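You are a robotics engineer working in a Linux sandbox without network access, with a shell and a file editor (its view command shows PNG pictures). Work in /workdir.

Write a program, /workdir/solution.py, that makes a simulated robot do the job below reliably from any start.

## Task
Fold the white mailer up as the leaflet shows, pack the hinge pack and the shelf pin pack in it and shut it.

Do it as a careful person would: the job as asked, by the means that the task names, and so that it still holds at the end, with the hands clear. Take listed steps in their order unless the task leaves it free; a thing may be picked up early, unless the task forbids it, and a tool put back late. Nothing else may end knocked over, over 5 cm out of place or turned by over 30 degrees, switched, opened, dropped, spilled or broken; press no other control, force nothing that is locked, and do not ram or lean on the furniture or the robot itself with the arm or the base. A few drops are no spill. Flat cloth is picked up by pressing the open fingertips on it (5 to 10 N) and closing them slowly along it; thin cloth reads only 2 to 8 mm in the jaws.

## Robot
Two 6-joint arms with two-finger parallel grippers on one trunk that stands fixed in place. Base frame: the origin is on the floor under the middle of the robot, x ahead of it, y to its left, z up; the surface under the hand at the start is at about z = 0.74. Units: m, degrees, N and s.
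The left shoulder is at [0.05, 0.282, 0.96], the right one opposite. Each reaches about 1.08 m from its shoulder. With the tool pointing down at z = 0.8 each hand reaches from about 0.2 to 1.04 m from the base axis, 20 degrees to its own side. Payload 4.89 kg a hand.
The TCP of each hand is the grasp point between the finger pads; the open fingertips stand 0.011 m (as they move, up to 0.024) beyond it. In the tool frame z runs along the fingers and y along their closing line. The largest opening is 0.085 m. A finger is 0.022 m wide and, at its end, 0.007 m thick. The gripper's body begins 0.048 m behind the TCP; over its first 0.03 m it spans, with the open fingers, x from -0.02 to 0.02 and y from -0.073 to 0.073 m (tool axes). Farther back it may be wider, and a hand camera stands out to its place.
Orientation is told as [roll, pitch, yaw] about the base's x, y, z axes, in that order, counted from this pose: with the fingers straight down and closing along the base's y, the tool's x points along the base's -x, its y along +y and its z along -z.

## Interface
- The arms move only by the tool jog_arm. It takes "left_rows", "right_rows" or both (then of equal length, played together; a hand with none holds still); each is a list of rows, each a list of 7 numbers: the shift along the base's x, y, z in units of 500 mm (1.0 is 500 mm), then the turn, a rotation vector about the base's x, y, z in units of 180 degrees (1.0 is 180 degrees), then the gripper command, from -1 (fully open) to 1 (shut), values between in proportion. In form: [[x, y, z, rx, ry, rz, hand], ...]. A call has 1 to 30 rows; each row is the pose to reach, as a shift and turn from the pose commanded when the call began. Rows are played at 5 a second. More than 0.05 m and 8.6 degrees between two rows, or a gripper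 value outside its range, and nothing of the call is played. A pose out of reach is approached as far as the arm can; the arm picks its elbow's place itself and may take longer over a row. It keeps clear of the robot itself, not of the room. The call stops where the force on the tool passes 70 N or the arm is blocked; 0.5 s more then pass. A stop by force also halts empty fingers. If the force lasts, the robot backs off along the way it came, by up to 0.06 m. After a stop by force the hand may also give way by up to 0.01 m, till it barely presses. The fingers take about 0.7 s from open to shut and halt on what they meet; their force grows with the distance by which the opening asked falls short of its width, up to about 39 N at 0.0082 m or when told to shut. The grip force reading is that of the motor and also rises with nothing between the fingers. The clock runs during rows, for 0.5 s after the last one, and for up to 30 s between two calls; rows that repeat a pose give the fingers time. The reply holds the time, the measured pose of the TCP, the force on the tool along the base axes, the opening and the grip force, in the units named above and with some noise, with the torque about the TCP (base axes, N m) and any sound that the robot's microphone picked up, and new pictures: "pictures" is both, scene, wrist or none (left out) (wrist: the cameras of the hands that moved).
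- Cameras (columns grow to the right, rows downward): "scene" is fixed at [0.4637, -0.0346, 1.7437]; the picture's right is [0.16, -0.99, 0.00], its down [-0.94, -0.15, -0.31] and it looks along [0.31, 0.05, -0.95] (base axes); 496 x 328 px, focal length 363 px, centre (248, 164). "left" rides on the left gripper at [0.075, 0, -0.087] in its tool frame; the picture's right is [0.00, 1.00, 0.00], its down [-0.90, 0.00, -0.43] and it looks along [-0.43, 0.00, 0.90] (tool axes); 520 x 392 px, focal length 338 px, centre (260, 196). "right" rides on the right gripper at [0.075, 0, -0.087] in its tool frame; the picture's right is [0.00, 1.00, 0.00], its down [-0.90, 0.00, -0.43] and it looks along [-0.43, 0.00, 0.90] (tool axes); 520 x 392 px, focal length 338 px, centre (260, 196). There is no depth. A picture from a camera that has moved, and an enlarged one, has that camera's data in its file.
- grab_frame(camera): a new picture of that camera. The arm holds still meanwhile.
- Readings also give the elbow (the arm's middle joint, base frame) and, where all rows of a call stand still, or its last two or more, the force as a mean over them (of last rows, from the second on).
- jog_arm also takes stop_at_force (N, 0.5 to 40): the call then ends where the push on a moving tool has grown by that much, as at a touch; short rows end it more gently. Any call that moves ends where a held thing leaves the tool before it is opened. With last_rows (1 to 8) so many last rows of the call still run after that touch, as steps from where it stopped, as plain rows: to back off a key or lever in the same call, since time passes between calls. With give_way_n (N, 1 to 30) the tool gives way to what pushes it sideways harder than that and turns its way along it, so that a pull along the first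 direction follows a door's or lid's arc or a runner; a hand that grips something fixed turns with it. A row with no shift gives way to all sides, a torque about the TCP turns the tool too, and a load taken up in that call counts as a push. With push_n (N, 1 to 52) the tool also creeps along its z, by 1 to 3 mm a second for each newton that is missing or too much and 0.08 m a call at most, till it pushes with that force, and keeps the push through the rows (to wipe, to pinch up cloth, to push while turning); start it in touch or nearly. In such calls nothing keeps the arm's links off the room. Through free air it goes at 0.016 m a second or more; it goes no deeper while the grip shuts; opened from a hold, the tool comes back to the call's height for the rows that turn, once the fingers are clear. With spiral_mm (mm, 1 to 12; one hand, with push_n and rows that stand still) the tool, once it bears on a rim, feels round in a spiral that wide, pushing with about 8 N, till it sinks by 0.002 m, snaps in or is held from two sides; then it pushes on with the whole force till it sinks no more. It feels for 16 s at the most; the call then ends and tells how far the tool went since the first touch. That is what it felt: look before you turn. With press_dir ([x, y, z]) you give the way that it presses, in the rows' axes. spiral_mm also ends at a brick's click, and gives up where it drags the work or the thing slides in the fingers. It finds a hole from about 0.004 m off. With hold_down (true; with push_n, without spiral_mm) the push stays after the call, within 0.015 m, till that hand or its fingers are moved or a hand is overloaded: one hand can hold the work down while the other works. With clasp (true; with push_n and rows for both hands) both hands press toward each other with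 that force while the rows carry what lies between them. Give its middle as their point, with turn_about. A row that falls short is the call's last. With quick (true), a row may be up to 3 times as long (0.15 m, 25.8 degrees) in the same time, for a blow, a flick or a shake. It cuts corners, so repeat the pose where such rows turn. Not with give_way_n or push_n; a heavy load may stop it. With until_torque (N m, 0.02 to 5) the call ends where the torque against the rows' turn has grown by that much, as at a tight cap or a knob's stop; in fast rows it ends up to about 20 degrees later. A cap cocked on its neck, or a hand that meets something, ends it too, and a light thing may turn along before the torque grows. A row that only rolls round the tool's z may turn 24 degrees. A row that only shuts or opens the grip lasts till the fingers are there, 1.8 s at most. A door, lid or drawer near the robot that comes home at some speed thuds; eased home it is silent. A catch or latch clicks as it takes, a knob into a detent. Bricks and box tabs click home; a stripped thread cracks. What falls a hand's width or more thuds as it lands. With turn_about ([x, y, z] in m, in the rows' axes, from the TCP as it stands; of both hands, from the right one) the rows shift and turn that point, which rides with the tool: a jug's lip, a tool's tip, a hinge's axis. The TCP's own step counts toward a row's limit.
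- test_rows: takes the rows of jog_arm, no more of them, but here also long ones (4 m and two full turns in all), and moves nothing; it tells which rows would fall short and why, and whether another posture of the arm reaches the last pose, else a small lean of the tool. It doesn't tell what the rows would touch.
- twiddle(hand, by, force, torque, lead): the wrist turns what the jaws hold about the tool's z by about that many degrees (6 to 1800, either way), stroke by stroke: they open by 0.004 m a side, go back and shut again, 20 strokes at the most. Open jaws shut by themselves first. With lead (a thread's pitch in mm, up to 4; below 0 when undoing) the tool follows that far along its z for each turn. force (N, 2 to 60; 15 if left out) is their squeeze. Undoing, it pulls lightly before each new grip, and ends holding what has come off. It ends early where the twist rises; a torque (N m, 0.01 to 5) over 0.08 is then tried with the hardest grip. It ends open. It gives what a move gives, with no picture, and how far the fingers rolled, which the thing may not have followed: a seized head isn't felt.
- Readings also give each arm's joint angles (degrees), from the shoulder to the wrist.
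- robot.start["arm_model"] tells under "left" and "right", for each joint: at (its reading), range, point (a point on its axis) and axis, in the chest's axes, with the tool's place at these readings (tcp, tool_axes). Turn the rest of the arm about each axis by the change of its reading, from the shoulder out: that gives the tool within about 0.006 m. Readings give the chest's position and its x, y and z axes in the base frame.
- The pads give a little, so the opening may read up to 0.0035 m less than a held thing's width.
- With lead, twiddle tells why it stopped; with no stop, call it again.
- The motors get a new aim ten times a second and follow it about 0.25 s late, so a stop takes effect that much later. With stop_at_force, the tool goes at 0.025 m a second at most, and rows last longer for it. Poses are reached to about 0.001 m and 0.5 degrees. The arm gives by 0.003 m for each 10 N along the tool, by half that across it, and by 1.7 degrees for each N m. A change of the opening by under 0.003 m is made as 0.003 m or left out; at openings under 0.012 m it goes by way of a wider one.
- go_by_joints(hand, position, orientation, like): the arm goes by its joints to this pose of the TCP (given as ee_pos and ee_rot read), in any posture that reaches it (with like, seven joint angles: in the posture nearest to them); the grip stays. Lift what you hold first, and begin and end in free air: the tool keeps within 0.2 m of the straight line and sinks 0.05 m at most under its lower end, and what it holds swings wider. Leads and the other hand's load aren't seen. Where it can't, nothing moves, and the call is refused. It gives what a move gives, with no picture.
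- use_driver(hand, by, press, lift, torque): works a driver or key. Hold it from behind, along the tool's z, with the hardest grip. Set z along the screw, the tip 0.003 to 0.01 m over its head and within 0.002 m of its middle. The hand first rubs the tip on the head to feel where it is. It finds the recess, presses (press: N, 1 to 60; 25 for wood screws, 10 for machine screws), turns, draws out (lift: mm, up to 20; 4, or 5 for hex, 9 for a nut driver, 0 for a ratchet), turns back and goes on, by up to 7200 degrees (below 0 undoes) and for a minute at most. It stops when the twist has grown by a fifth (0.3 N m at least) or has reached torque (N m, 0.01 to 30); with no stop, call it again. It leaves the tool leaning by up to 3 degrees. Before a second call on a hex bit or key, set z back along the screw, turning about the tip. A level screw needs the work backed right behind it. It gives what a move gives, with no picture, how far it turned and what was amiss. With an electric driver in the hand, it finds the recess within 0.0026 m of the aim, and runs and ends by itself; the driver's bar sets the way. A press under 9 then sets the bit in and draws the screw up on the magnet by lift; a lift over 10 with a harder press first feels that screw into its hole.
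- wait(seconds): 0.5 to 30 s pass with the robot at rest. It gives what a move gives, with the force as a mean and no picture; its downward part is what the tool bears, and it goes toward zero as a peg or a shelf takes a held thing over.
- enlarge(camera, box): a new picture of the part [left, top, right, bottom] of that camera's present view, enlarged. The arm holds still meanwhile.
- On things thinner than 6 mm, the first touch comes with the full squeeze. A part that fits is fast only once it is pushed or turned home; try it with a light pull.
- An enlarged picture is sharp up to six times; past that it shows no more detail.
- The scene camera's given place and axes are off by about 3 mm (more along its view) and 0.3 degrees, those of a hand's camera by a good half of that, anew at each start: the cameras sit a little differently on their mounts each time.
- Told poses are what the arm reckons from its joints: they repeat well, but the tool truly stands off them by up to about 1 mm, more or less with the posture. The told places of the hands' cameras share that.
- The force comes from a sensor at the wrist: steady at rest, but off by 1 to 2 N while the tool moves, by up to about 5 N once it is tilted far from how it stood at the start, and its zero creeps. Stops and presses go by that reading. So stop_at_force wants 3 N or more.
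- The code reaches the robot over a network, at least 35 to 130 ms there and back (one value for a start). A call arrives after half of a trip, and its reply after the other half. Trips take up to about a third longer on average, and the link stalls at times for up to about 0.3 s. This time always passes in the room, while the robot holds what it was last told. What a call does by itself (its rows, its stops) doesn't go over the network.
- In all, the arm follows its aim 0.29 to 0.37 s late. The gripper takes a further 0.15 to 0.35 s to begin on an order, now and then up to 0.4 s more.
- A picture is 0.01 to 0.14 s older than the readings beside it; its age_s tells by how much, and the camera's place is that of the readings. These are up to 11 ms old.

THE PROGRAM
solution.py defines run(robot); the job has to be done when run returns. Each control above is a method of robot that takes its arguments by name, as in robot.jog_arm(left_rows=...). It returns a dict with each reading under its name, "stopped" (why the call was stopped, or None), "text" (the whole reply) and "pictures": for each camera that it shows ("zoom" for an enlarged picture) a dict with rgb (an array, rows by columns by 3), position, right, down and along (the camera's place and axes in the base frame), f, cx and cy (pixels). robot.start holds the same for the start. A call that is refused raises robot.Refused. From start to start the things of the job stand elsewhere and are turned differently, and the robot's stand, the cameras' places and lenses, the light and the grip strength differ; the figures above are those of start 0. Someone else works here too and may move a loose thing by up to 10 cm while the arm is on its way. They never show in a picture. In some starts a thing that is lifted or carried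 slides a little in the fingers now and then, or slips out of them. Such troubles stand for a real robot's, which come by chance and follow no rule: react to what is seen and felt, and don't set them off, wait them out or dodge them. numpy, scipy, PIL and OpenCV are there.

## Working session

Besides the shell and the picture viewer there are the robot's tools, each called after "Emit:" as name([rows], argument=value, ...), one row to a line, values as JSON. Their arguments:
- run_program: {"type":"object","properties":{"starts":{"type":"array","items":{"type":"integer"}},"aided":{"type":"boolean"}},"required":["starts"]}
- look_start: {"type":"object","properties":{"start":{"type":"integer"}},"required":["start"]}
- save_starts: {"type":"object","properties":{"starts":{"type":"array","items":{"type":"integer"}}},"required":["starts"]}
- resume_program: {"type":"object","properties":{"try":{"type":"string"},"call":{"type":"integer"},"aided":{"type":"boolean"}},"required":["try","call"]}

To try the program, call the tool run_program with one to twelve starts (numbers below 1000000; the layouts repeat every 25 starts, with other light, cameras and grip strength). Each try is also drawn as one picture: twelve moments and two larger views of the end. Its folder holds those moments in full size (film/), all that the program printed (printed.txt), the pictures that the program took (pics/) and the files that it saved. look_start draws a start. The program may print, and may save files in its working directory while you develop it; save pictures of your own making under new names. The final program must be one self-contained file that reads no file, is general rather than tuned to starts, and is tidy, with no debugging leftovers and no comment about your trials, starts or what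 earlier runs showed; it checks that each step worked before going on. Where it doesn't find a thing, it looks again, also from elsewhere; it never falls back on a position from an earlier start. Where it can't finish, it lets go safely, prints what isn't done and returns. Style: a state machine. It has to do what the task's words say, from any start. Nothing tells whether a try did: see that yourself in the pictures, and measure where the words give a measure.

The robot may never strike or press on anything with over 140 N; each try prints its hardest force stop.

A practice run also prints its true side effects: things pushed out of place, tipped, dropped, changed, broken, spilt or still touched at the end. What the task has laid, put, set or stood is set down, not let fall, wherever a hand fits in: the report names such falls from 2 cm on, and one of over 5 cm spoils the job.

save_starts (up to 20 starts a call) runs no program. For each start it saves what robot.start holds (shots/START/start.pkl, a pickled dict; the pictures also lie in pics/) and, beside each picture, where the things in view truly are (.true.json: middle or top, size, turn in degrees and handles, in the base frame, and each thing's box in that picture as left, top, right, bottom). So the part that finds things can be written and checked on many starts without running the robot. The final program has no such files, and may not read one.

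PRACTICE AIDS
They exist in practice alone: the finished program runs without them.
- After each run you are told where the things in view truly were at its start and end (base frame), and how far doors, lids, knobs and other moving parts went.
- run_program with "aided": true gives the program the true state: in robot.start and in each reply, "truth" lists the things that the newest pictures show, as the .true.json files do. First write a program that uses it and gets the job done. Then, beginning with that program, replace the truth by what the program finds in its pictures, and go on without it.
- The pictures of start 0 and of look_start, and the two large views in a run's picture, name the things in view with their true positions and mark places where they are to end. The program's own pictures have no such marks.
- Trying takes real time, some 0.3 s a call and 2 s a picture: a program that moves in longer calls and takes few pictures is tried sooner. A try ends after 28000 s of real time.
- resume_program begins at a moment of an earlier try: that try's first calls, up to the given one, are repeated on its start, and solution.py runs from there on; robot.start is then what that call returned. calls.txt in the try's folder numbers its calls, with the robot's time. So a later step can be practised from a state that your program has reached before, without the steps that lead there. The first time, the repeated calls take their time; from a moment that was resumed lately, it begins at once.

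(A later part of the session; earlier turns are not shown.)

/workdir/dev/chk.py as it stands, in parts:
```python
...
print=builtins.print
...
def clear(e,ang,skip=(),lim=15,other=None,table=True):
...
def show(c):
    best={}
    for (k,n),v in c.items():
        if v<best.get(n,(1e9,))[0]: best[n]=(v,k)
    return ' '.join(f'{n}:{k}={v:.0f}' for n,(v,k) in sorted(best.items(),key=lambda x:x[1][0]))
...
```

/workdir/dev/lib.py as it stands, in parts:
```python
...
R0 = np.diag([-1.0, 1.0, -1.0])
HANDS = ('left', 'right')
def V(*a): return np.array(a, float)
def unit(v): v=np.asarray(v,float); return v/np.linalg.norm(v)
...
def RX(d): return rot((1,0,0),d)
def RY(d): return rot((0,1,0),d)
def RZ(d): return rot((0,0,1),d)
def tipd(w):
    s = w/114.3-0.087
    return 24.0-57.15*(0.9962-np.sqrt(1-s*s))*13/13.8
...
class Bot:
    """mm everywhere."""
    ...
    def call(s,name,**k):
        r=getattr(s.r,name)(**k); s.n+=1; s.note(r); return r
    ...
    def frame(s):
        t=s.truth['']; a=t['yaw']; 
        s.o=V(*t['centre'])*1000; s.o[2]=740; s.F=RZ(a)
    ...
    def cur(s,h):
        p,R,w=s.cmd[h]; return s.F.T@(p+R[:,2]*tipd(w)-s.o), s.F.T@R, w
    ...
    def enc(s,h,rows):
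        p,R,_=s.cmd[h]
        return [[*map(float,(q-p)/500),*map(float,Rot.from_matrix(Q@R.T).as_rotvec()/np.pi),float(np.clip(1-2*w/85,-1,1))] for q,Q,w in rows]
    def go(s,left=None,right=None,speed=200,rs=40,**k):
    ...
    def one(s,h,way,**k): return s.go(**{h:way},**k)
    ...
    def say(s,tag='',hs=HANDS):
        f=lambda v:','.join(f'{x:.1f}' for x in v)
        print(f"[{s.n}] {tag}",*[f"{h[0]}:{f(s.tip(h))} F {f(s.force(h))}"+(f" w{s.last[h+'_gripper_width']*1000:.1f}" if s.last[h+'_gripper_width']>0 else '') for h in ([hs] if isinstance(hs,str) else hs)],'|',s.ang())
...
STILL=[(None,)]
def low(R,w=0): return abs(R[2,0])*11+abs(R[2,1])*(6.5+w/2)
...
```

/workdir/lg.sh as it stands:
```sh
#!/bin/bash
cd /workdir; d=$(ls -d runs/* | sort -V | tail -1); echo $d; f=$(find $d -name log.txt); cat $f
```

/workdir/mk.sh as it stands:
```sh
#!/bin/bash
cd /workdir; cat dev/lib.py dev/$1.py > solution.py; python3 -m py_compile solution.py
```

View /workdir/pics/a.png

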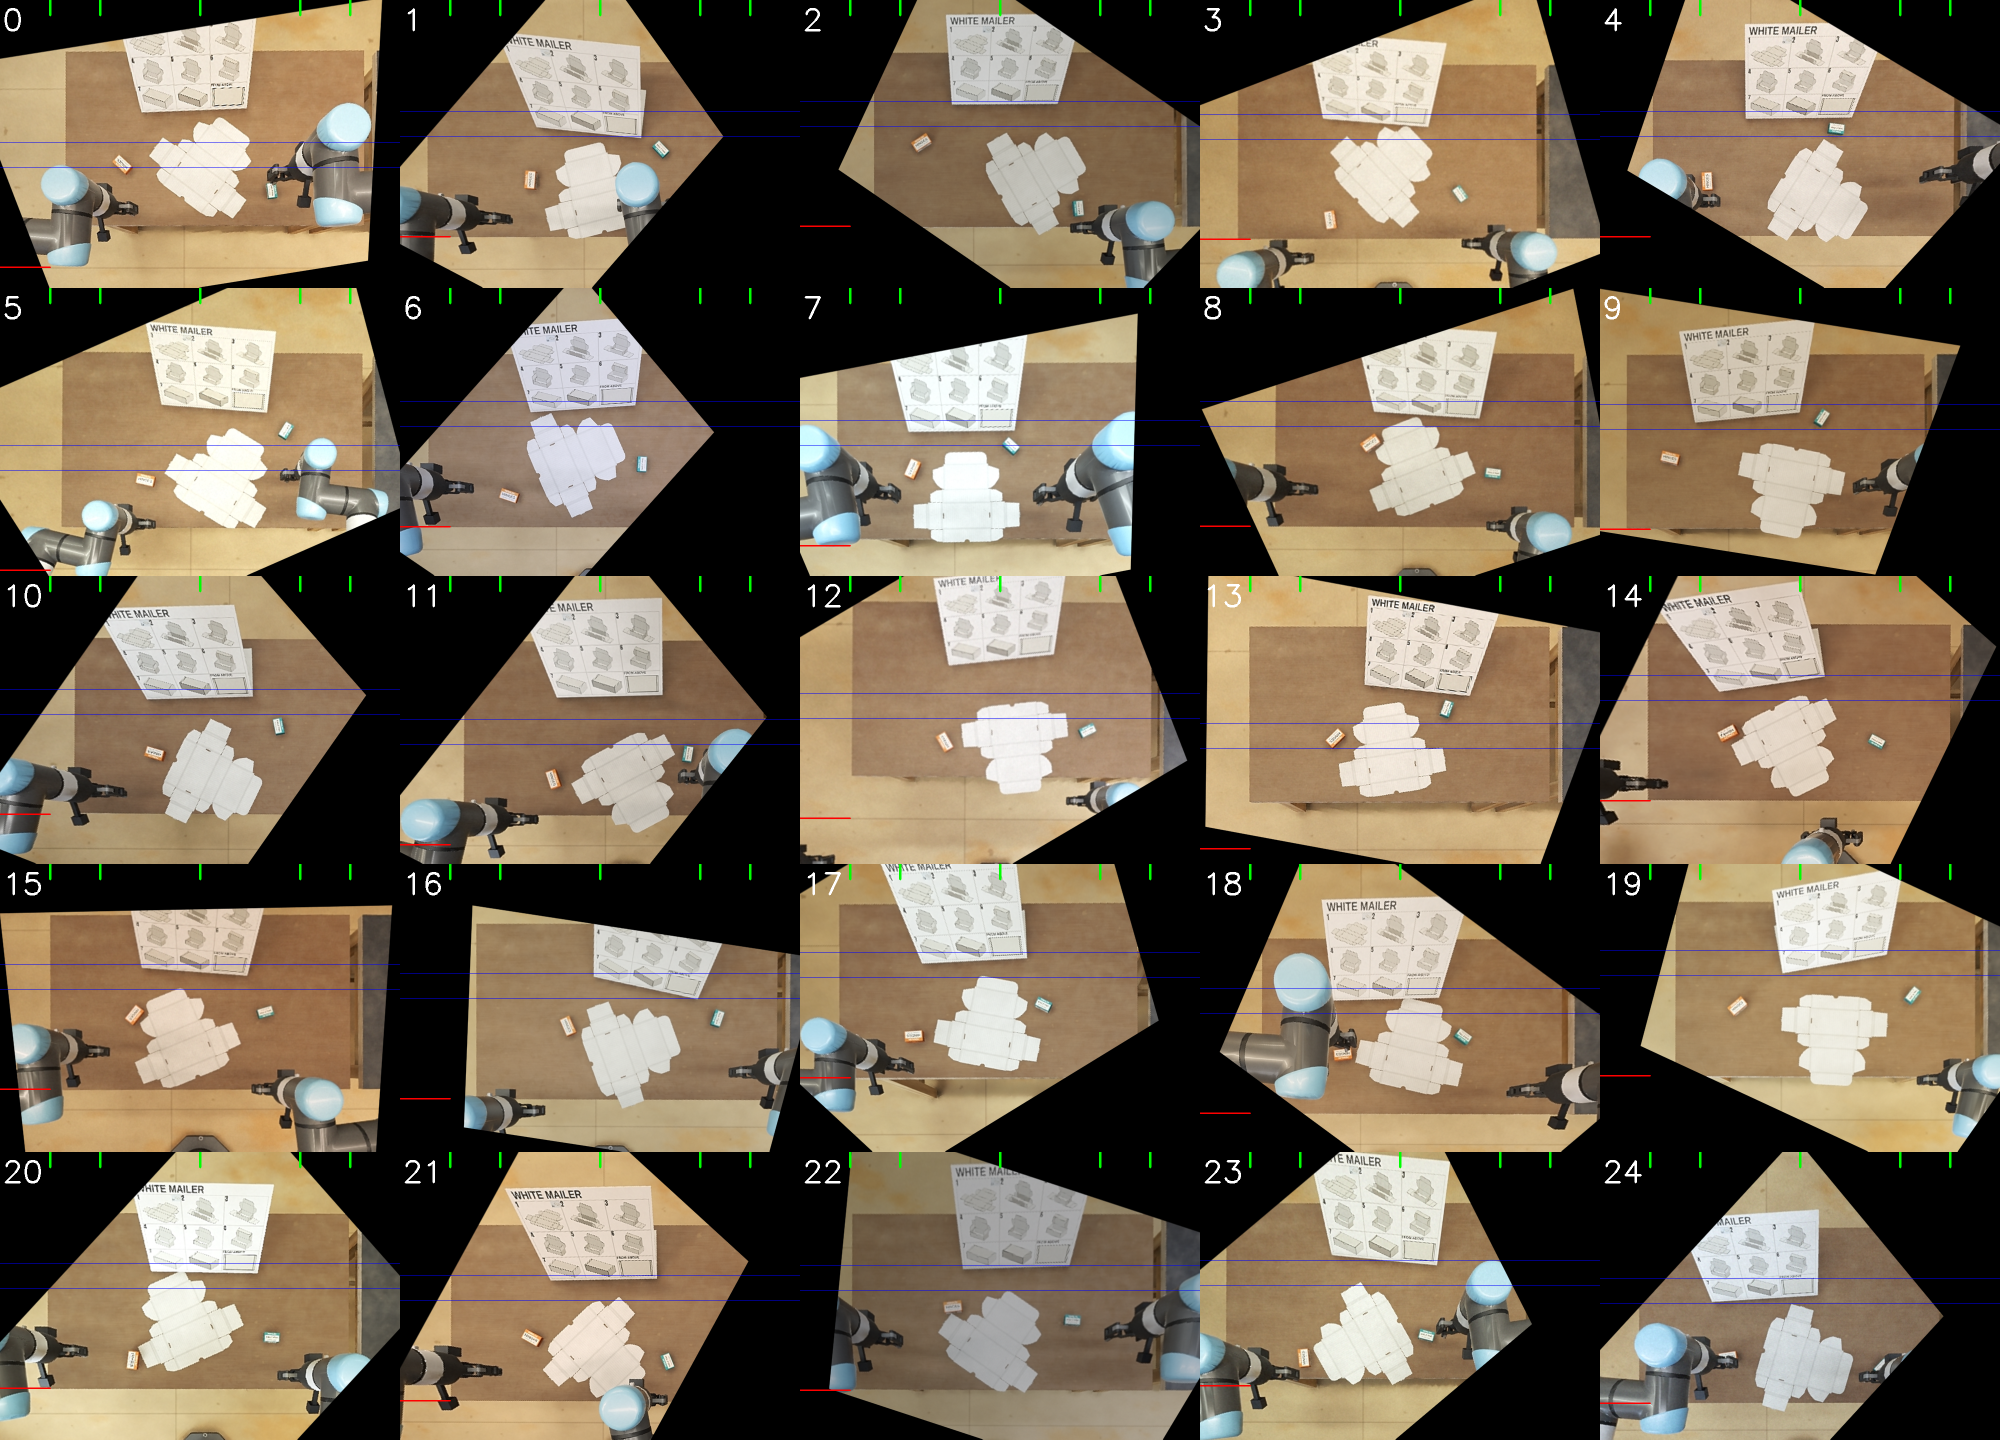

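```bash
cd /workdir && cat >> dev/chk.py <<'EOF'
def ik(h,tip,R,w=0):
    """base frame; returns dict with elbow angle, wrist points"""
    s=1 if h=='left' else -1; o=V(60,420*s,960)
    P5=tip-R[:,2]*(242+tipd(w)); d=P5-o; r=np.hypot(*d[:2])
    az=np.arctan2(d[1],d[0])+s*np.arcsin(min(1,133.3/r))
    f=V(np.cos(az),np.sin(az),0); n=V(-f[1],f[0],0)
    c=np.cross(R[:,2],n); sing=np.degrees(np.arcsin(min(1,np.linalg.norm(c)))); a5=unit(c)
    P4=P5-99.7*a5; e=P4-o; D=np.hypot(e@f,e[2])
    el=np.degrees(np.arccos(np.clip((D*D-425**2-392**2)/(2*425*392),-1,1)))
    j7=np.degrees(np.arctan2(np.cross(-a5,R[:,0])@-R[:,2],-a5@R[:,0]))
    return dict(D=D,el=el,sing=sing,j7=j7,P4=P4,P5=P5,P3=P4+s*n*127)
def reach(h,e,edge,yc=0,back=68):
    F=RZ(-90); k=ik(h,V(edge+back,yc,740)+F@V(*e[0]),F@e[1],e[2] if len(e)>2 else 0)
    return f"D{k['D']:.0f} sing{k['sing']:.0f} j7={k['j7']:.0f} P4={k['P4']-V(edge,yc,740)}"
def lean(tilt,az,roll=0):
    """wrist leans by tilt toward azimuth az (0=+u, 90=+v); roll 0: camera on the lower side"""
    return RZ(az+90)@RX(tilt)@RZ(roll)@Rd
EOF
cat > /tmp/t4.py <<'EOF'
exec(open('/workdir/dev/chk.py').read())
R=Rot.from_euler('xyz',[0.1,-0.4,-24.6],degrees=True).as_matrix()@R0
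print(ik('right',V(911.5,-158.3,962-24),R))
R=Rot.from_euler('xyz',[-6.3,-10.2,-62.4],degrees=True).as_matrix()@R0
print(ik('left',V(736.3,191.5,953.9)+24*R[:,2],R))
print('holder')
for tilt,az,u,v in ((62,-90,0,-20),(62,-105,0,-20),(58,-110,0,-25),(62,-110,10,-20)):
    R=lean(tilt,az); e=((u,v,2.8+low(R)),R,0)
    print(tilt,az,show(clear(e,dict(bw=138,lid=8),skip=('base',),lim=30,table=False)),reach('left',e,500),reach('left',e,700))
print('pusher')
for th,tilt,az in ((8,60,-20),(8,60,0),(8,55,-30),(30,55,-15),(60,50,-5),(90,45,0),(120,35,0),(142,30,0)):
    R=lean(tilt,az,180); t=np.radians(th); n=V(0,-np.sin(t),np.cos(t)); a=-R[:,2]
    off=11*abs(n@R[:,0])+6.5*abs(n@R[:,1])+max(0,n@a)*21/a[0]+1.4
    e=(V(110,51.5+115*np.cos(t),1.4+115*np.sin(t))-off*n,R,0)
    print(th,e[0],show(clear(e,dict(bw=th),lim=12)),reach('right',e,500),reach('right',e,700))
EOF
python3 /tmp/t4.py
```

```text
{'D': np.float64(816.4642256215556), 'el': np.float64(4.15361292492727), 'sing': np.float64(89.86520405613608), 'j7': np.float64(-33.11815599045516), 'P4': array([ 811. , -172.7, 1203.3]), 'P5': array([ 909.6, -157.9, 1204. ]), 'P3': array([ 829.8, -298.3, 1203.3])}
{'D': np.float64(634.1773325256607), 'el': np.float64(78.24324535721114), 'sing': np.float64(78.02940131932478), 'j7': np.float64(-59.20172860064253), 'P4': array([ 640.6,  248.1, 1190.8]), 'P5': array([ 740.1,  241.6, 1190.6]), 'P3': array([ 649. ,  374.8, 1190.8])}
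holder
62 -90 fw:link+=12 tf:body=12 base:link+=17 lid:link+=22 bw:pad+=29 D444 sing53 j7=24 P4=[-229.7   40.2   56.8] D576 sing63 j7=15 P4=[-232.    26.4   52.5]
62 -105 tf:body=10 fw:pad-=11 base:link+=15 lid:body=19 llw:link+=24 bw:pad+=28 D411 sing71 j7=10 P4=[-218.6   90.2   50.8] D549 sing81 j7=5 P4=[-221.9   80.6   49.6]
58 -110 tf:body=3 fw:pad-=10 lid:palm=13 llw:link+=17 base:link+=18 D392 sing78 j7=7 P4=[-213.8  107.3   69.3] D536 sing88 j7=1 P4=[-217.7   97.7   68.6]
62 -110 tf:body=8 fw:pad-=11 base:link+=14 lid:body=15 llw:link+=24 bw:pad+=28 D408 sing77 j7=7 P4=[-212.1   97.9   50. ] D549 sing87 j7=2 P4=[-215.7   89.1   49.4]
pusher
8 [110.  168.9  -7.6] table:link+=-4 rlw:pad+=0 D519 sing34 j7=-120 P4=[  68.5 -320.5   82.1] D717 sing34 j7=-122 P4=[  69.4 -322.    80.1]
8 [110.  168.7  -6.1] table:link+=-2 rlw:pad+=0 D575 sing30 j7=-81 P4=[ 138.2 -332.5  140.5] D775 sing30 j7=-83 P4=[ 137.7 -334.3  137.4]
8 [110.  169.4 -11.5] table:link+=-4 rlw:pad+=0 rbe:link-=11 D502 sing44 j7=-134 P4=[  46.4 -297.    84.6] D698 sing44 j7=-134 P4=[  46.6 -297.4   84.2]
30 [110.  164.9  35.1] rlw:pad+=0 D518 sing37 j7=-110 P4=[  80.9 -315.2  159.6] D719 sing37 j7=-111 P4=[  81.4 -316.5  157.9]
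60 [110.  127.3  90.4] rlw:pad-=0 D514 sing40 j7=-94 P4=[  78.1 -308.7  256.1] D715 sing40 j7=-95 P4=[  78.1 -309.8  254.9]
90 [110.   59.4 116.4] rlw:pad-=0 D473 sing45 j7=-88 P4=[  27.7 -296.1  306.5] D671 sing45 j7=-89 P4=[  27.7 -296.6  306. ]
120 [110.    2.8 106.1] rlw:pad-=0 D430 sing55 j7=-93 P4=[ -28.7 -267.2  320.7] D624 sing55 j7=-92 P4=[ -28.8 -265.9  321.6]
142 [110.  -33.1  79.9] rlw:pad-=0 D399 sing60 j7=-96 P4=[ -64.3 -252.   305. ] D592 sing60 j7=-94 P4=[ -64.6 -249.4  306.5]
```

```bash
cd /workdir && cat >> dev/lib.py <<'EOF'
def lean(tilt,az,roll=0): return RZ(az+90)@RX(tilt)@RZ(roll)@Rd
def wrap(a): return (a+180)%360-180
def press(b,h,u,v,R,n):
    b.one(h,[((u,v,2.8+low(R)+3),R,0)],speed=120)
    b.one(h,STILL*5,push_n=n,hold_down=True,press_dir=[0,0,-1])
EOF
cat > dev/e10.py <<'EOF'
def drag(b,edge,yc):
    b.F=np.eye(3); b.o=V(0,0,740)
    R={'left':RX(-22)@RY(-12)@R0,'right':RX(22)@RY(-12)@R0}
    for k in range(10):
        t=b.truth['']; a=t['yaw']; C=V(*t['centre'][:2],0)*1000+RZ(a)@V(0,45,0)
        d=V(edge+68+45,yc,0)-C; da=wrap(-90-a)
        print('drag',b.n,b.last['clock'],d,da)
        if abs(da)<=2 and abs(d[0])<4 and abs(d[1])<25: break
        g=min(1/0.45,120/max(abs(da),1)); turn=g*da; d=d/0.55; d*=min(1,90/np.linalg.norm(d))
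        def P(h,f): return C+d*(f-0.22)+RZ(turn*(f-0.5))@V(0,90 if h=='left' else -90,0)
        b.go(**{h:[(P(h,0)+V(0,0,25),R[h],0),(P(h,0)+V(0,0,3+low(R[h])+2),)] for h in HANDS})
        b.go(**{h:STILL*4 for h in HANDS},push_n=6,press_dir=[0,0,-1])
        z={h:V(0,0,b.cur(h)[0][2]) for h in HANDS}; m=int(abs(turn)/12)+2
        b.go(**{h:[(P(h,i/m)+z[h],) for i in range(1,m+1)]+STILL for h in HANDS},speed=100,push_n=6,press_dir=[0,0,-1])
        b.go(**{h:[(b.cur(h)[0]+V(0,0,20),)] for h in HANDS})
def lid_pose(th):
    tilt=np.interp(th,[14,30,60,90,120,142],[58,55,50,45,35,30]); R=lean(tilt,np.interp(th,[14,60],[-12,0]),180)
    t=np.radians(th); n=V(0,-np.sin(t),np.cos(t)); a=-R[:,2]
    off=11*abs(n@R[:,0])+6.5*abs(n@R[:,1])+max(0,n@a)*21/a[0]+1.4
    return (V(110,51.5+115*np.cos(t),1.4+115*np.sin(t))-off*n,R,0)
def run(robot):
    b=Bot(robot); edge=550
    drag(b,edge,0)
    b.frame(); ve=edge-b.o[0]; print('edge at v',ve)
    Rh=lean(62,-97); p,Rp,_=lid_pose(14); z=low(Rp)+3
    b.go(left=[((-25,-92,60),Rh,0),((-25,-92,2.8+low(Rh)+3),)],right=[((165,165,100),Rp,0),((165,165,z),)]); b.say('ready')
    b.one('left',[((-25,-92,2.8+low(Rh)-7),)]+STILL*2,speed=20,pictures='scene'); b.say('seesaw')
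    b.one('right',[((110,168,z),)]); b.say('under')
    b.one('left',[((-25,-92,2.8+low(Rh)+6),),((-15,-70,40),),((0,-20,40),)],speed=60); b.say('rest')
    press(b,'left',0,-20,Rh,22); b.say('hold')
    for ths in ((20,30),(45,60),(75,90),(105,120),(132,138),(141,),(144,)):
        b.one('right',[lid_pose(t) for t in ths],speed=100); b.say(f'arc {ths}')
    b.call('wait',seconds=7); b.say('held')
    b.one('right',[lid_pose(t) for t in (130,115,100,85,70)]+[(lid_pose(70)[0]+V(60,0,30),)],speed=150); b.say('released')
EOF
./mk.sh e10
```

```text
(no output)
```

Emit:
run_program(starts=[5], aided=true)

```text
start 5: the program ran to its end; ended at 64 s after 35 calls; force stops 0; side effects: mailer is still touched; picture: runs/021_start5/film.png
truly, at the start (base frame, m): white mailer middle [0.695, -0.064, 0.741], turned -121.0 degrees; hinge pack middle [0.735, 0.212, 0.749], turned -102.0 degrees; white mailer inside top [0.699, -0.066, 0.743], turned -121.0 degrees; shelf pin pack middle [0.933, -0.343, 0.749], turned 149.0 degrees; white mailer right lid wing middle [0.774, -0.235, 0.741], turned to 0.0 degrees (shut 90.0, open 0.0); white mailer right back ear middle [0.701, -0.204, 0.741], turned to 0.0 degrees (shut 90.0, open 0.0); white mailer right inner wall middle [0.601, -0.221, 0.741], turned to 0.0 degrees (shut 90.0, open 0.0); white mailer right wall top middle [0.615, -0.197, 0.741], turned to 0.0 degrees (shut 90.0, open 0.0); white mailer left front ear middle [0.69, 0.076, 0.741], turned to -0.0 degrees (shut 90.0, open 0.0); white mailer right outer wall middle [0.631, -0.171, 0.741], turned to -0.0 degrees (shut 90.0, open 0.0); white mailer front wall middle [0.629, -0.024, 0.741], turned to 0.0 degrees (shut 90.0, open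 0.0); white mailer lid middle [0.828, -0.144, 0.741], turned to -0.0 degrees (shut 90.0, open 0.0); white mailer right front ear middle [0.569, -0.125, 0.741], turned to -0.0 degrees (shut 90.0, open 0.0); white mailer left outer wall middle [0.76, 0.043, 0.741], turned to -0.0 degrees (shut 90.0, open 0.0); white mailer back wall middle [0.762, -0.104, 0.741], turned to -0.0 degrees (shut 90.0, open 0.0); white mailer tuck flap middle [0.89, -0.181, 0.741], turned to -0.0 degrees (shut 90.0, open 0.0)
truly, at the end (base frame, m): white mailer middle [0.614, 0.0, 0.741], turned -90.0 degrees; hinge pack middle [0.736, 0.234, 0.749], turned -110.0 degrees; white mailer inside top [0.618, 0.0, 0.743], turned -90.0 degrees; shelf pin pack middle [0.933, -0.343, 0.749], turned 149.0 degrees; white mailer front wall middle [0.536, 0.0, 0.742], turned to 1.4 degrees (shut 90.0, open 0.0); white mailer back wall middle [0.672, 0.0, 0.767], turned to 75.9 degrees (shut 90.0, open 0.0); white mailer right lid wing middle [0.684, -0.105, 0.844], turned to 17.6 degrees (shut 90.0, open 0.0); white mailer left front ear middle [0.537, 0.118, 0.743], turned to 1.4 degrees (shut 90.0, open 0.0); white mailer right front ear middle [0.537, -0.117, 0.742], turned to 0.4 degrees (shut 90.0, open 0.0); white mailer left outer wall middle [0.614, 0.125, 0.741], turned to 0.0 degrees (shut 90.0, open 0.0); white mailer right outer wall middle [0.614, -0.125, 0.741], turned to 0.0 degrees (shut 90.0, open 0.0); white mailer lid middle [0.689, 0.0, 0.842], turned to 1.3 degrees (shut 90.0, open 0.0); white mailer right back ear middle [0.671, -0.117, 0.766], turned to 0.2 degrees (shut 90.0, open 0.0); white mailer left back ear middle [0.672, 0.118, 0.766], turned to 0.2 degrees (shut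 90.0, open 0.0); white mailer left wall top middle [0.614, 0.155, 0.742], turned to -0.0 degrees (shut 90.0, open 0.0); white mailer right wall top middle [0.614, -0.154, 0.742], turned to -0.0 degrees (shut 90.0, open 0.0)
truly, parts that move: white mailer right lid wing turns from 90 (shut) to 0 (open) degrees: 0 at the start, 0 to 37.9 on the way, 17.6 at the end; white mailer right back ear turns from 90 (shut) to 0 (open) degrees: 0 at the start, 0 to 1.4 on the way, 0.2 at the end; white mailer right inner wall turns from 90 (shut) to 0 (open) degrees: 0 at the start, 0 to 0 on the way, -0 at the end; white mailer right wall top turns from 90 (shut) to 0 (open) degrees: 0 at the start, 0 to 0 on the way, -0 at the end; white mailer left front ear turns from 90 (shut) to 0 (open) degrees: -0 at the start, -0 to 1.6 on the way, 1.4 at the end; white mailer right outer wall turns from 90 (shut) to 0 (open) degrees: -0 at the start, -0 to 0.4 on the way, 0 at the end; white mailer front wall turns from 90 (shut) to 0 (open) degrees: 0 at the start, -2.2 to 1.7 on the way, 1.4 at the end; white mailer lid turns from 90 (shut) to 0 (open) degrees: -0 at the start, -0 to 8.9 on the way, 1.3 at the end
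```

```bash
cd /workdir && ./lg.sh
```

```text
runs/021_start5
drag 0 0.0 [-70.6  87.2   0. ] 31.0
drag 4 9.3 [-48.   45.4   0. ] 12.0
drag 8 15.8 [-15.9  -3.6   0. ] 3.0
drag 12 21.2 [4. 2. 0.] 0.0
drag 16 26.1 [-4. -2.  0.] 0.0
drag 20 31.0 [ 3. -0.  0.] 0.0
edge at v -65.0
[21] ready l:-25.6,-93.0,12.5 F -1.6,-0.2,-0.7 r:166.6,163.9,9.9 F -0.1,2.0,0.1 | rbe=1 @0,0,2 y-90
[22] seesaw l:-25.7,-92.9,3.0 F -0.9,0.0,1.0 r:166.5,164.0,9.5 F -0.2,1.8,0.2 | fw=-2 rbe=1 @-0,-3,18 y-90 tilt 14
[23] under l:-25.5,-93.0,3.1 F -0.6,-0.3,1.1 r:111.5,167.0,9.7 F 0.2,1.4,-0.7 | fw=-2 rbe=1 @-0,-3,18 y-90 tilt 14
[24] rest l:-0.7,-20.7,37.2 F -2.3,-1.0,-1.0 r:111.4,167.0,9.6 F 0.2,1.3,-1.1 | fw=-1 lfe=2 rbe=1 rlw=1 @-0,-2,12 y-90 tilt 7
[26] hold l:-1.0,-19.9,12.2 F -4.9,1.6,20.0 r:111.3,166.7,9.2 F 0.6,1.4,-2.9 | bw=10 fw=1 lfe=1 lid=5 rbe=1 rfe=0 rlw=14 @-1,-1,1 y-90
[27] arc (20, 30) l:-1.0,-20.0,12.2 F -5.1,1.3,22.4 r:111.5,162.4,32.8 F 0.3,2.1,-3.5 | bw=12 fw=1 lbe=1 lfe=1 lid=7 rbe=1 rfe=0 rlw=33 @-1,-1,1 y-90
[28] arc (45, 60) l:-1.0,-20.0,12.2 F -5.3,1.4,22.5 r:111.9,125.5,87.7 F 1.9,3.1,-3.3 | bw=43 fw=1 lbe=1 lfe=1 lid=9 rbe=1 rfe=0 rlw=37 @-0,-1,1 y-90
[29] arc (75, 90) l:-1.0,-20.0,12.2 F -5.2,1.2,22.3 r:111.8,58.2,114.0 F 2.6,3.5,-1.6 | bw=78 fw=1 lbe=1 lfe=1 lid=8 rbe=1 rfe=0 rlw=38 @-0,-1,1 y-90
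[30] arc (105, 120) l:-1.0,-20.1,12.2 F -5.0,1.3,22.0 r:111.9,1.5,103.6 F 1.7,3.0,-0.6 | bw=108 fw=1 lfe=1 lid=8 rbe=1 rfe=0 rlw=32 @-0,-1,1 y-90
[31] arc (132, 138) l:-1.0,-20.1,12.2 F -5.0,1.2,22.7 r:112.1,-28.2,83.3 F 1.9,2.0,0.6 | bw=126 fw=1 lfe=1 lid=8 rbe=1 rfe=0 rlw=28 @-0,-1,1 y-90
[32] arc (141,) l:-1.0,-20.1,12.2 F -5.0,1.2,22.3 r:112.4,-32.6,79.4 F 0.9,3.0,0.0 | bw=129 fw=1 lfe=1 lid=7 rbe=1 rfe=0 rlw=26 @-0,-1,1 y-90
[33] arc (144,) l:-1.0,-20.1,12.2 F -4.9,1.0,22.4 r:111.8,-36.7,74.8 F 1.5,1.8,0.5 | bw=132 fw=1 lfe=1 lid=7 rfe=0 rlw=26 @-0,-1,1 y-90
[34] held l:-0.9,-20.2,12.2 F -5.0,1.3,22.4 r:111.8,-37.0,74.7 F 1.3,1.4,0.1 | bw=132 fw=1 lfe=1 lid=7 rfe=0 rlw=26 @-0,-1,1 y-90
[35] released l:-0.9,-20.2,12.2 F -5.3,1.0,22.1 r:172.0,105.4,131.1 F 0.0,2.1,-1.2 | bw=76 fw=1 lfe=1 lid=1 rlw=18 @-0,-1,1 y-90
```

```bash
cd /workdir && cat > /tmp/t4.py <<'EOF'
exec(open('/workdir/dev/chk.py').read())
def lid_pose(th,tilt,az,roll,rho=175,u=62):
    R=lean(tilt,az,roll); t=np.radians(th); n=V(0,-np.sin(t),np.cos(t)); a=-R[:,2]
    off=11*abs(n@R[:,0])+8*abs(n@R[:,1])+max(0,n@a)*(83-u)/a[0]+1.4
    return (V(u,51.5+rho*np.cos(t),1.4+rho*np.sin(t))-off*n,R,0)
for roll,t0,a0 in ((180,58,-8),(180,58,0),(90,50,-15),(90,52,-22),(130,55,-15)):
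  print('roll',roll,t0,a0)
  for th in (12,16,25,45,70,95,120,146):
    e=lid_pose(th,np.interp(th,[25,60,120],[t0,45,30]),np.interp(th,[25,70],[a0,0]),roll)
    print(' ',th,e[0],show(clear(e,dict(bw=th),lim=15)),reach('right',e,700,-30,60) if th in(12,45,120) else '')
EOF
python3 /tmp/t4.py
```

```text
roll 180 58 -8
  12 [ 62.  228.   12.8] tf:pad+=0 rlw:link-=0 lid:link-=5 D799 sing33 j7=-102 P4=[ 158.4 -282.2  136.8]
  16 [ 62.  226.9  24.8] tf:pad+=0 rlw:link-=0 lid:link-=6 
  25 [ 62.  221.1  51.7] tf:pad-=0 rlw:link-=6 lid:link-=9 
  45 [ 62.  193.7 106.7] tf:pad-=0 D778 sing40 j7=-96 P4=[ 138.4 -265.7  267.7]
  70 [ 62.  129.5 159.2] tf:pad-=0 
  95 [ 62.   46.1 176.6] tf:pad-=0 
  120 [ 62.  -26.4 158.5] tf:pad-=1 D611 sing60 j7=-96 P4=[ -65.6 -204.   383.7]
  146 [ 62.  -87.7 107.9] tf:pad-=1 
roll 180 58 0
  12 [ 62.  227.9  13.3] tf:pad+=0 rlw:link-=4 lid:link-=10 D827 sing32 j7=-86 P4=[ 188.4 -284.3  159.6]
  16 [ 62.  226.7  25.4] tf:pad+=0 rlw:link-=7 lid:link-=11 
  25 [ 62.  220.7  52.6] tf:pad-=0 rlw:link-=12 lid:link-=15 
  45 [ 62.  193.1 107.3] tf:pad-=0 D794 sing39 j7=-89 P4=[ 153.4 -266.3  277.7]
  70 [ 62.  129.5 159.2] tf:pad-=0 
  95 [ 62.   46.1 176.6] tf:pad-=0 
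  120 [ 62.  -26.4 158.5] tf:pad-=1 D611 sing60 j7=-96 P4=[ -65.6 -204.   383.7]
  146 [ 62.  -87.7 107.9] tf:pad-=1 
roll 90 50 -15
  12 [ 62.  228.6  10.1] tf:pad-=0 lid:link+=0 rlw:link+=7 D783 sing42 j7=158 P4=[ 140.5 -258.6  151.9]
  16 [ 62.  227.7  21.8] tf:pad-=0 lid:link+=2 rlw:link+=8 
  25 [ 62.  222.7  48.4] tf:pad-=0 lid:link+=6 rlw:link+=12 
  45 [ 62.  195.6 104.8] tf:pad-=0 D771 sing44 j7=168 P4=[ 128.9 -255.1  270.1]
  70 [ 62.  131.5 158.5] tf:pad-=0 
  95 [ 62.   49.  176.8] tf:pad+=0 
  120 [ 62.  -24.8 159.4] tf:pad+=0 D613 sing60 j7=174 P4=[ -64.  -204.   384.6]
  146 [ 62.  -87.5 108.3] tf:pad+=1 
roll 90 52 -22
  12 [ 62.  228.6  10. ] lid:link+=0 tf:pad-=0 rlw:link+=2 table:link+=14 D765 sing43 j7=147 P4=[ 120.2 -256.4  130.7]
  16 [ 62.  227.7  21.7] lid:link+=0 tf:pad-=0 rlw:link+=3 
  25 [ 62.  222.9  47.9] tf:pad-=0 lid:link+=2 rlw:link+=7 
  45 [ 62.  196.  104.4] tf:pad-=0 D758 sing43 j7=162 P4=[ 117.1 -255.4  259.4]
  70 [ 62.  131.5 158.5] tf:pad-=0 
  95 [ 62.   49.  176.8] tf:pad+=0 
  120 [ 62.  -24.8 159.4] tf:pad+=0 D613 sing60 j7=174 P4=[ -64.  -204.   384.6]
  146 [ 62.  -87.5 108.3] tf:pad+=1 
roll 130 55 -15
  12 [ 62.  228.3  11.4] tf:pad-=0 lid:link-=1 rlw:link-=3 table:link+=12 D780 sing37 j7=-163 P4=[ 137.6 -270.8  131.5]
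  16 [ 62.  227.   24.1] tf:pad-=0 lid:link-=2 rlw:link-=5 
  25 [ 62.  220.8  52.5] tf:pad-=0 lid:link-=6 rlw:link-=11 
  45 [ 62.  193.3 107.1] tf:pad-=0 D766 sing41 j7=-152 P4=[ 125.7 -260.9  264.6]
  70 [ 62.  131.8 158.4] tf:pad-=0 
  95 [ 62.   51.2 177. ] tf:pad-=0 
  120 [ 62.  -24.4 159.6] tf:pad-=1 D613 sing60 j7=-146 P4=[ -63.6 -204.   384.8]
  146 [ 62.  -88.3 107. ] tf:pad-=0 
```

```bash
cd /workdir && cat > dev/steps.py <<'EOF'
def support(R,n): return 11*abs(n@R[:,0])+6.5*abs(n@R[:,1])
def lid_pose(th,az=0):
    R=lean(np.interp(th,[25,60,120],[58,45,30]),np.interp(th,[25,70],[az,0]),180)
    t=np.radians(th); n=V(0,-np.sin(t),np.cos(t)); a=-R[:,2]
    rho=np.interp(th,[115,145],[175,140]); u=np.interp(th,[115,145],[64,45])
    return (V(u,51.5+rho*np.cos(t),1.4+rho*np.sin(t))-n*(support(R,n)+max(0,n@a)*19/a[0]+1.4),R,0)
def wall_pose(th):
    R=RY(-np.interp(th,[30,110],[0,22]))@RX(np.interp(th,[30,60,110],[58,40,0]))@Rd
    t=np.radians(th); n=V(0,np.sin(t),np.cos(t)); c=V(-30,-51.5-44*np.cos(t),1.4+44*np.sin(t))-1.4*n
    return (c+11*R[:,0]-n*6.5*abs(n@R[:,1]),R,0)
def ear_pose(s,f,phi,tilt):
    """s side, f -1 front / +1 back; tilt: outward lean of its wall"""
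    R=RY(45*s)@Rd; t=np.radians(phi); W=RX(-f*tilt)
    d=W@V(s*np.cos(t),-f*np.sin(t),0); m=W@V(s*np.sin(t),f*np.cos(t),0)
    c=V(s*94.9,f*51.5,1.4)+W@V(0,0,16)+d*34
    return (c+m*(1.4+support(R,m)),R,0)
EOF
cat > mk.sh <<'EOF'
#!/bin/bash
cd /workdir; cat dev/lib.py dev/steps.py dev/$1.py > solution.py; python3 -m py_compile solution.py
EOF
cat > dev/e11.py <<'EOF'
def run(robot):
    b=Bot(robot); edge=550
    b.frame(); ve=edge-b.o[0]
    Rh=lean(65,-97); p,Rp,_=lid_pose(14); z=low(Rp)+3
    b.go(left=[((-25,-92,60),Rh,0),((-25,-92,2.8+low(Rh)+3),)],right=[((110,228,100),Rp,0),((110,228,z),)]); b.say('ready')
    b.one('left',[((-25,-92,2.8+low(Rh)-7),)]+STILL*2,speed=20); b.say('seesaw')
    b.one('right',[((64,228,z),)]); b.say('under')
    b.one('left',[((-25,-92,2.8+low(Rh)+6),),((-15,-70,40),),((0,-24,40),)],speed=60); b.say('rest')
    press(b,'left',0,-24,Rh,22); b.say('hold')
    for ths in ((20,30),(45,60),(75,90),(105,120),(130,140),(144,),(147,),(150,)):
        b.one('right',[lid_pose(t) for t in ths],speed=120); b.say(f'arc {ths}','right')
    b.call('wait',seconds=6); b.say('held')
    b.one('right',[lid_pose(t) for t in (130,115,100,85,72)]+[(lid_pose(72)[0]+V(0,0,50),)],speed=200); b.say('released')
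    b.frame()
    Rp=RY(28)@Rd; p,Rw,_=wall_pose(0)
    b.go(left=[(b.cur('left')[0]+V(0,0,25),),((-30,-125,35),Rw),((-30,-125,-22),),((p[0],p[1],-22),)],right=[((90,20,215),Rp),((40,20,60),)])
    press(b,'right',30,22,Rp,22); b.say('hold')
    for ths in ((0,15,30),(45,60),(75,90),(105,120),(130,136),(139,),(142,)):
        b.one('left',[wall_pose(t) for t in ths],speed=60); b.say(f'arc {ths}','left')
    b.call('wait',seconds=6); b.say('held')
    b.one('left',[wall_pose(t) for t in (130,115,100,85,70)]+[(wall_pose(70)[0]+V(0,-5,35),)],speed=100); b.say('released')
    b.frame()
    Rg=RY(-20)@RZ(-90)@Rd
    b.go(left=[((-40,-58,75),Rg,30)],right=[(b.cur('right')[0]+V(50,0,90),)])
    b.one('left',[((-30,-56,26),),(None,None,0),(None,),(None,),((-30,-51.5,26),)],speed=100); b.say('pinched')
    b.one('left',[((-30,-51.5+32,26),),((-30,-51.5+32,24.5),),(None,)],speed=100); b.say('moved'); b.frame()
    s=1
    for f in (1,-1):
        tl=90-b.truth['back wall']['now'] if f>0 else 0
        p,R,_=ear_pose(s,f,-10,tl)
        b.one('right',[((180,b.cur('right')[0][1],40),R),((180,p[1],p[2]),),(p,)]); b.say('at ear')
        for ths in ((0,15,30,45),(60,75,90),(105,120,135),(150,165)):
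            b.one('right',[ear_pose(s,f,t,tl) for t in ths],speed=100); b.say(f'arc {ths}','right')
        b.call('wait',seconds=2)
        b.one('right',[ear_pose(s,f,t,tl) for t in (145,125,105,85)]+[(ear_pose(s,f,85,tl)[0]+V(40,0,5),)],speed=100); b.say(f'released')
EOF
./mk.sh e11
```

```text
(no output)
```

Emit:
resume_program(try="runs/021_start5", call=20, aided=true)

```text
start 5: the program ran to its end; ended at 67 s after 17 calls; force stops 0; side effects: none; picture: runs/022_start5/film.png
truly, at the start (base frame, m): white mailer middle [0.695, -0.064, 0.741], turned -121.0 degrees; hinge pack middle [0.735, 0.212, 0.749], turned -102.0 degrees; white mailer inside top [0.699, -0.066, 0.743], turned -121.0 degrees; shelf pin pack middle [0.933, -0.343, 0.749], turned 149.0 degrees; white mailer right lid wing middle [0.774, -0.235, 0.741], turned to 0.0 degrees (shut 90.0, open 0.0); white mailer right back ear middle [0.701, -0.204, 0.741], turned to 0.0 degrees (shut 90.0, open 0.0); white mailer right inner wall middle [0.601, -0.221, 0.741], turned to 0.0 degrees (shut 90.0, open 0.0); white mailer right wall top middle [0.615, -0.197, 0.741], turned to 0.0 degrees (shut 90.0, open 0.0); white mailer left front ear middle [0.69, 0.076, 0.741], turned to -0.0 degrees (shut 90.0, open 0.0); white mailer right outer wall middle [0.631, -0.171, 0.741], turned to -0.0 degrees (shut 90.0, open 0.0); white mailer front wall middle [0.629, -0.024, 0.741], turned to 0.0 degrees (shut 90.0, open 0.0); white mailer lid middle [0.828, -0.144, 0.741], turned to -0.0 degrees (shut 90.0, open 0.0); white mailer right front ear middle [0.569, -0.125, 0.741], turned to -0.0 degrees (shut 90.0, open 0.0); white mailer left outer wall middle [0.76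, 0.043, 0.741], turned to -0.0 degrees (shut 90.0, open 0.0); white mailer back wall middle [0.762, -0.104, 0.741], turned to -0.0 degrees (shut 90.0, open 0.0); white mailer tuck flap middle [0.89, -0.181, 0.741], turned to -0.0 degrees (shut 90.0, open 0.0)
truly, at the end (base frame, m): white mailer middle [0.613, 0.002, 0.741], turned -90.0 degrees; hinge pack middle [0.736, 0.234, 0.749], turned -110.0 degrees; white mailer inside top [0.617, 0.002, 0.743], turned -90.0 degrees; shelf pin pack middle [0.933, -0.343, 0.749], turned 149.0 degrees; white mailer front wall middle [0.535, 0.001, 0.742], turned to 1.3 degrees (shut 90.0, open 0.0); white mailer tuck flap middle [0.687, 0.002, 0.916], turned to -0.8 degrees (shut 90.0, open 0.0); white mailer left front ear middle [0.535, 0.118, 0.742], turned to 0.3 degrees (shut 90.0, open 0.0); white mailer right lid wing middle [0.679, -0.104, 0.844], turned to 0.4 degrees (shut 90.0, open 0.0); white mailer lid middle [0.678, 0.002, 0.844], turned to 1.4 degrees (shut 90.0, open 0.0); white mailer right front ear middle [0.537, -0.116, 0.742], turned to 0.4 degrees (shut 90.0, open 0.0); white mailer left outer wall middle [0.612, 0.127, 0.742], turned to 0.0 degrees (shut 90.0, open 0.0); white mailer left wall top middle [0.611, 0.156, 0.742], turned to -0.0 degrees (shut 90.0, open 0.0); white mailer back wall middle [0.668, 0.002, 0.768], turned to 81.7 degrees (shut 90.0, open 0.0); white mailer right back ear middle [0.669, -0.115, 0.766], turned to -1.0 degrees (shut 90.0, open 0.0); white mailer right outer wall middle [0.614, -0.123, 0.742], turned to 0.0 degrees (shut 90.0, open 0.0); white mailer left inner wall middle [0.611, 0.185, 0.742], turned to -0.0 degrees (shut 90.0, open 0.0)
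truly, parts that move: white mailer right lid wing turns from 90 (shut) to 0 (open) degrees: 0 at the start, 0 to 0.4 on the way, 0.4 at the end; white mailer right back ear turns from 90 (shut) to 0 (open) degrees: 0 at the start, -11.9 to 1.4 on the way, -1 at the end; white mailer right inner wall turns from 90 (shut) to 0 (open) degrees: 0 at the start, 0 to 0 on the way, -0 at the end; white mailer right wall top turns from 90 (shut) to 0 (open) degrees: 0 at the start, 0 to 0 on the way, -0 at the end; white mailer left front ear turns from 90 (shut) to 0 (open) degrees: -0 at the start, -0 to 0.3 on the way, 0.3 at the end; white mailer right outer wall turns from 90 (shut) to 0 (open) degrees: -0 at the start, -0 to 0.4 on the way, 0 at the end; white mailer front wall turns from 90 (shut) to 0 (open) degrees: 0 at the start, -2.3 to 1.4 on the way, 1.3 at the end; white mailer lid turns from 90 (shut) to 0 (open) degrees: -0 at the start, -0 to 11.5 on the way, 1.4 at the end
```

```bash
cd /workdir && ./lg.sh
```

```text
runs/022_start5
[1] ready l:-25.3,-92.6,15.8 F -1.7,-0.2,-0.8 r:110.0,227.7,12.8 F -0.3,2.3,-0.5 | rbe=1 @0,0,2 y-90
[2] seesaw l:-25.1,-92.7,6.1 F -1.6,0.5,0.0 r:110.0,227.7,12.8 F -0.2,2.5,-0.3 | fw=-2 rbe=1 @-0,-2,13 y-90 tilt 10
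[3] under l:-25.1,-93.1,6.0 F -2.1,-1.3,-0.1 r:64.5,227.8,12.7 F 1.4,3.4,-0.3 | fw=-2 rbe=1 @-1,-3,13 y-90 tilt 10
[4] rest l:-0.4,-24.7,39.9 F -2.5,-0.4,-1.1 r:64.3,227.7,12.4 F 0.5,2.3,-1.4 | fw=-1 rbe=1 @-1,-2,9 y-90 tilt 7
[6] hold l:-0.6,-24.3,12.5 F -3.2,1.0,21.3 r:64.2,227.3,12.6 F 0.9,2.2,-1.8 | bw=8 fw=1 lid=6 rbe=1 @-1,-2,1 y-90
[7] arc (20, 30) r:64.4,214.6,69.2 F 1.1,2.2,-2.2 | bw=22 fw=1 lid=11 rbe=1 tf=2 @-2,-2,1 y-89
[8] arc (45, 60) r:64.1,156.0,143.5 F 0.7,3.3,-0.7 | bw=53 fw=1 lbe=1 lid=10 rbe=1 tf=3 @-2,-2,1 y-89
[9] arc (75, 90) r:63.6,58.8,177.2 F 0.2,2.5,-1.5 | bw=86 fw=1 lbe=1 lid=8 rbe=1 tf=2 @-2,-2,1 y-89
[10] arc (105, 120) r:60.6,-25.3,153.5 F 0.3,1.9,0.0 | bw=114 fw=1 lbe=1 lid=8 rbe=1 tf=2 @-2,-2,1 y-89
[11] arc (130, 140) r:48.2,-54.8,103.9 F -0.1,1.3,0.8 | bw=134 fw=1 lid=7 tf=2 @-2,-2,1 y-89
[12] arc (144,) r:45.9,-57.5,93.1 F 1.3,1.5,1.3 | bw=136 fw=1 lbe=-2 lid=11 rbe=-2 tf=2 @-2,-2,1 y-89
[13] arc (147,) r:45.5,-60.5,88.4 F 1.7,2.0,5.3 | bw=138 fw=1 lbe=-6 lid=12 rbe=-6 tf=-3 @-2,-2,1 y-89
[14] arc (150,) r:45.5,-63.4,84.6 F -0.1,6.7,7.5 | bw=140 fw=1 lbe=-10 lid=11 rbe=-10 tf=-10 @-2,-2,1 y-89
[15] held l:-0.7,-24.6,12.4 F -3.6,0.3,22.7 r:45.4,-63.7,84.4 F 0.6,4.4,8.0 | bw=140 fw=1 lbe=-12 lid=10 rbe=-12 tf=-10 @-2,-2,1 y-89
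[16] released l:-0.6,-24.4,12.5 F -2.4,1.4,21.6 r:63.9,120.2,213.4 F -0.1,1.2,-0.9 | bw=82 fw=1 lbe=-1 lid=1 rbe=-1 tf=-1 @-2,-2,1 y-89
SHORT 17 17 clock: 66.6
left_ee_pos: [0.4673, 0.0294, 0.7643]
left_ee_rot: [0.4, -56.8, 0.6]
left_contact_force: [0.0, 2.1, -1.5]
left_torque: [-0.17, -0.2, -0.25]
left_gripper_width: 0.0
left_finger_force: 24.2
left_joint angles: [45.0, 53.0, 0.0, 124.7, 224.5, 127.1, 29.3]
left_elbow: [0.2951, 0.175, 1.216]
left hand out of reach, approached as far as the arm can: row 5 (row 5: the arm would meet the robot's body; short by 0.014 m and 0.0 degrees)
right_ee_pos: [0.695, -0.0882, 0.9729]
right_ee_rot: [22.4, 29.4, -45.1]
right_contact_force: [2.0, 0.4, -1.3]
right_torque: [0.0, 0.22, 0.22]
right_gripper_width: 0.0
right_finger_force: 22.9
right_joint angles: [4.8, 28.8, 0.0, 86.0, 114.8, 53.7, 55.9]
right_elbow: [0.263, -0.396, 1.3319]
left joints allow a turn about the tool's z of: [200.0, -140.0]
right joints allow a turn about the tool's z of: [120.0, -230.0]
chest position: [0.0001, -0.0001, 0.9599]
chest axes: [[1.0, 0.0, 0.0], [0.0, 1.0, 0.0], [0.0, 0.0, 1.0]]
```

```bash
cd /workdir && python3 - <<'EOF'
s=open('dev/lib.py').read()
s=s.replace("def lean(tilt,az,roll=0): return RZ(az+90)@RX(tilt)@RZ(roll)@Rd","def lean(tilt,az,yaw=0): return RZ(az+90)@RX(tilt)@RZ(yaw-az-90)@Rd")
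open('dev/lib.py','w').write(s)
s=open('dev/chk.py').read()
s=s[:s.index('def lean(')]
open('dev/chk.py','w').write(s)
EOF
cat > dev/e12.py <<'EOF'
def run(robot):
    b=Bot(robot); b.F=RZ(-90); b.o=V(0,0,740)
    def ok(u,x,z,R):
        rows=[]
        for q in (V(u,750,z),V(u,x,z)):
            Q=b.F@R; rows.append((b.o+b.F@q-Q[:,2]*24,Q,0))
        t=robot.test_rows(left_rows=b.enc('left',rows))['text']; return t
    print(ok(0,400,12,lean(65,-97,-7)))
    print(ok(0,700,12,lean(65,-97,-7)))
    for tilt,az in ((65,-97),(65,-110),(65,-120),(58,-90),(50,-110),(50,-128),(45,-140),(30,-120)):
      for u in (0,-60):
        t=ok(u,300,0,lean(tilt,az,az+90 if tilt>60 else 0)); print(tilt,az,u,t[:200].replace('\n',' '))
EOF
./mk.sh e12
```

```text
(no output)
```

Emit:
run_program(starts=[13])

```text
start 13: the program ran to its end; ended at 1 s after 18 calls; force stops 0; side effects: none; picture: runs/023_start13/film.png
truly, at the start (base frame, m): white mailer middle [0.737, 0.029, 0.741], turned -81.0 degrees; hinge pack middle [0.849, 0.255, 0.749], turned 135.0 degrees; white mailer inside top [0.741, 0.03, 0.743], turned -81.0 degrees; shelf pin pack middle [0.965, -0.186, 0.749], turned 160.0 degrees
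truly, at the end (base frame, m): white mailer middle [0.737, 0.029, 0.741], turned -81.0 degrees; hinge pack middle [0.849, 0.255, 0.749], turned 135.0 degrees; white mailer inside top [0.741, 0.03, 0.743], turned -81.0 degrees; shelf pin pack middle [0.965, -0.186, 0.749], turned 160.0 degrees
```

```bash
cd /workdir && ./lg.sh
```

```text
runs/023_start13
left hand would fall short: row 2 (row 2: the arm would meet the robot's body; short by 0.089 m and 0.0 degrees; no clear posture reaches the last pose from here; it does with the tool turned by [4.0, 30.0, 0.0] degrees about the base axes)
every row is in reach
65 -97 0 left hand would fall short: row 2 (row 2: the arm would meet the robot's body; short by 0.188 m and 0.0 degrees; no clear posture reaches the last pose from here)
65 -97 -60 left hand would fall short: row 2 (row 2: the arm would meet the robot's body; short by 0.189 m and 0.0 degrees; no clear posture reaches the last pose from here)
65 -110 0 left hand would fall short: row 2 (row 2: the arm would meet the robot's body; short by 0.171 m and 0.0 degrees; no clear posture reaches the last pose from here)
65 -110 -60 left hand would fall short: row 2 (row 2: the arm would meet the robot's body; short by 0.175 m and 0.0 degrees; no clear posture reaches the last pose from here)
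65 -120 0 left hand would fall short: row 2 (row 2: the arm would meet the robot's body; short by 0.154 m and 0.0 degrees; no clear posture reaches the last pose from here)
65 -120 -60 left hand would fall short: row 2 (row 2: the arm would meet the robot's body; short by 0.161 m and 0.0 degrees; no clear posture reaches the last pose from here; it does with the tool turned by [-11.
58 -90 0 left hand would fall short: row 2 (row 2: the arm would meet the robot's body; short by 0.189 m and 0.0 degrees; no clear posture reaches the last pose from here)
58 -90 -60 left hand would fall short: row 2 (row 2: the arm would meet the robot's body; short by 0.192 m and 0.0 degrees; no clear posture reaches the last pose from here)
50 -110 0 left hand would fall short: row 2 (row 2: the arm would meet the robot's body; short by 0.155 m and 0.0 degrees; no clear posture reaches the last pose from here; it does with the tool turned by [3.0,
50 -110 -60 left hand would fall short: row 2 (row 2: the arm would meet the robot's body; short by 0.16 m and 0.0 degrees; no clear posture reaches the last pose from here; it does with the tool turned by [3.0, 
50 -128 0 left hand would fall short: row 2 (row 2: the arm would meet the robot's body; short by 0.128 m and 0.0 degrees; no clear posture reaches the last pose from here; it does with the tool turned by [5.0,
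50 -128 -60 left hand would fall short: row 2 (row 2: the arm would meet the robot's body; short by 0.134 m and 0.0 degrees; no clear posture reaches the last pose from here; it does with the tool turned by [5.0,
45 -140 0 left hand would fall short: row 2 (row 2: the arm would meet the robot's body; short by 0.064 m and 0.0 degrees; no clear posture reaches the last pose from here; it does with the tool turned by [2.0,
45 -140 -60 left hand would fall short: row 2 (row 2: the arm would meet the robot's body; short by 0.042 m and 0.0 degrees; no clear posture reaches the last pose from here; it does with the tool turned by [2.0,
30 -120 0 every row is in reach
30 -120 -60 every row is in reach
```

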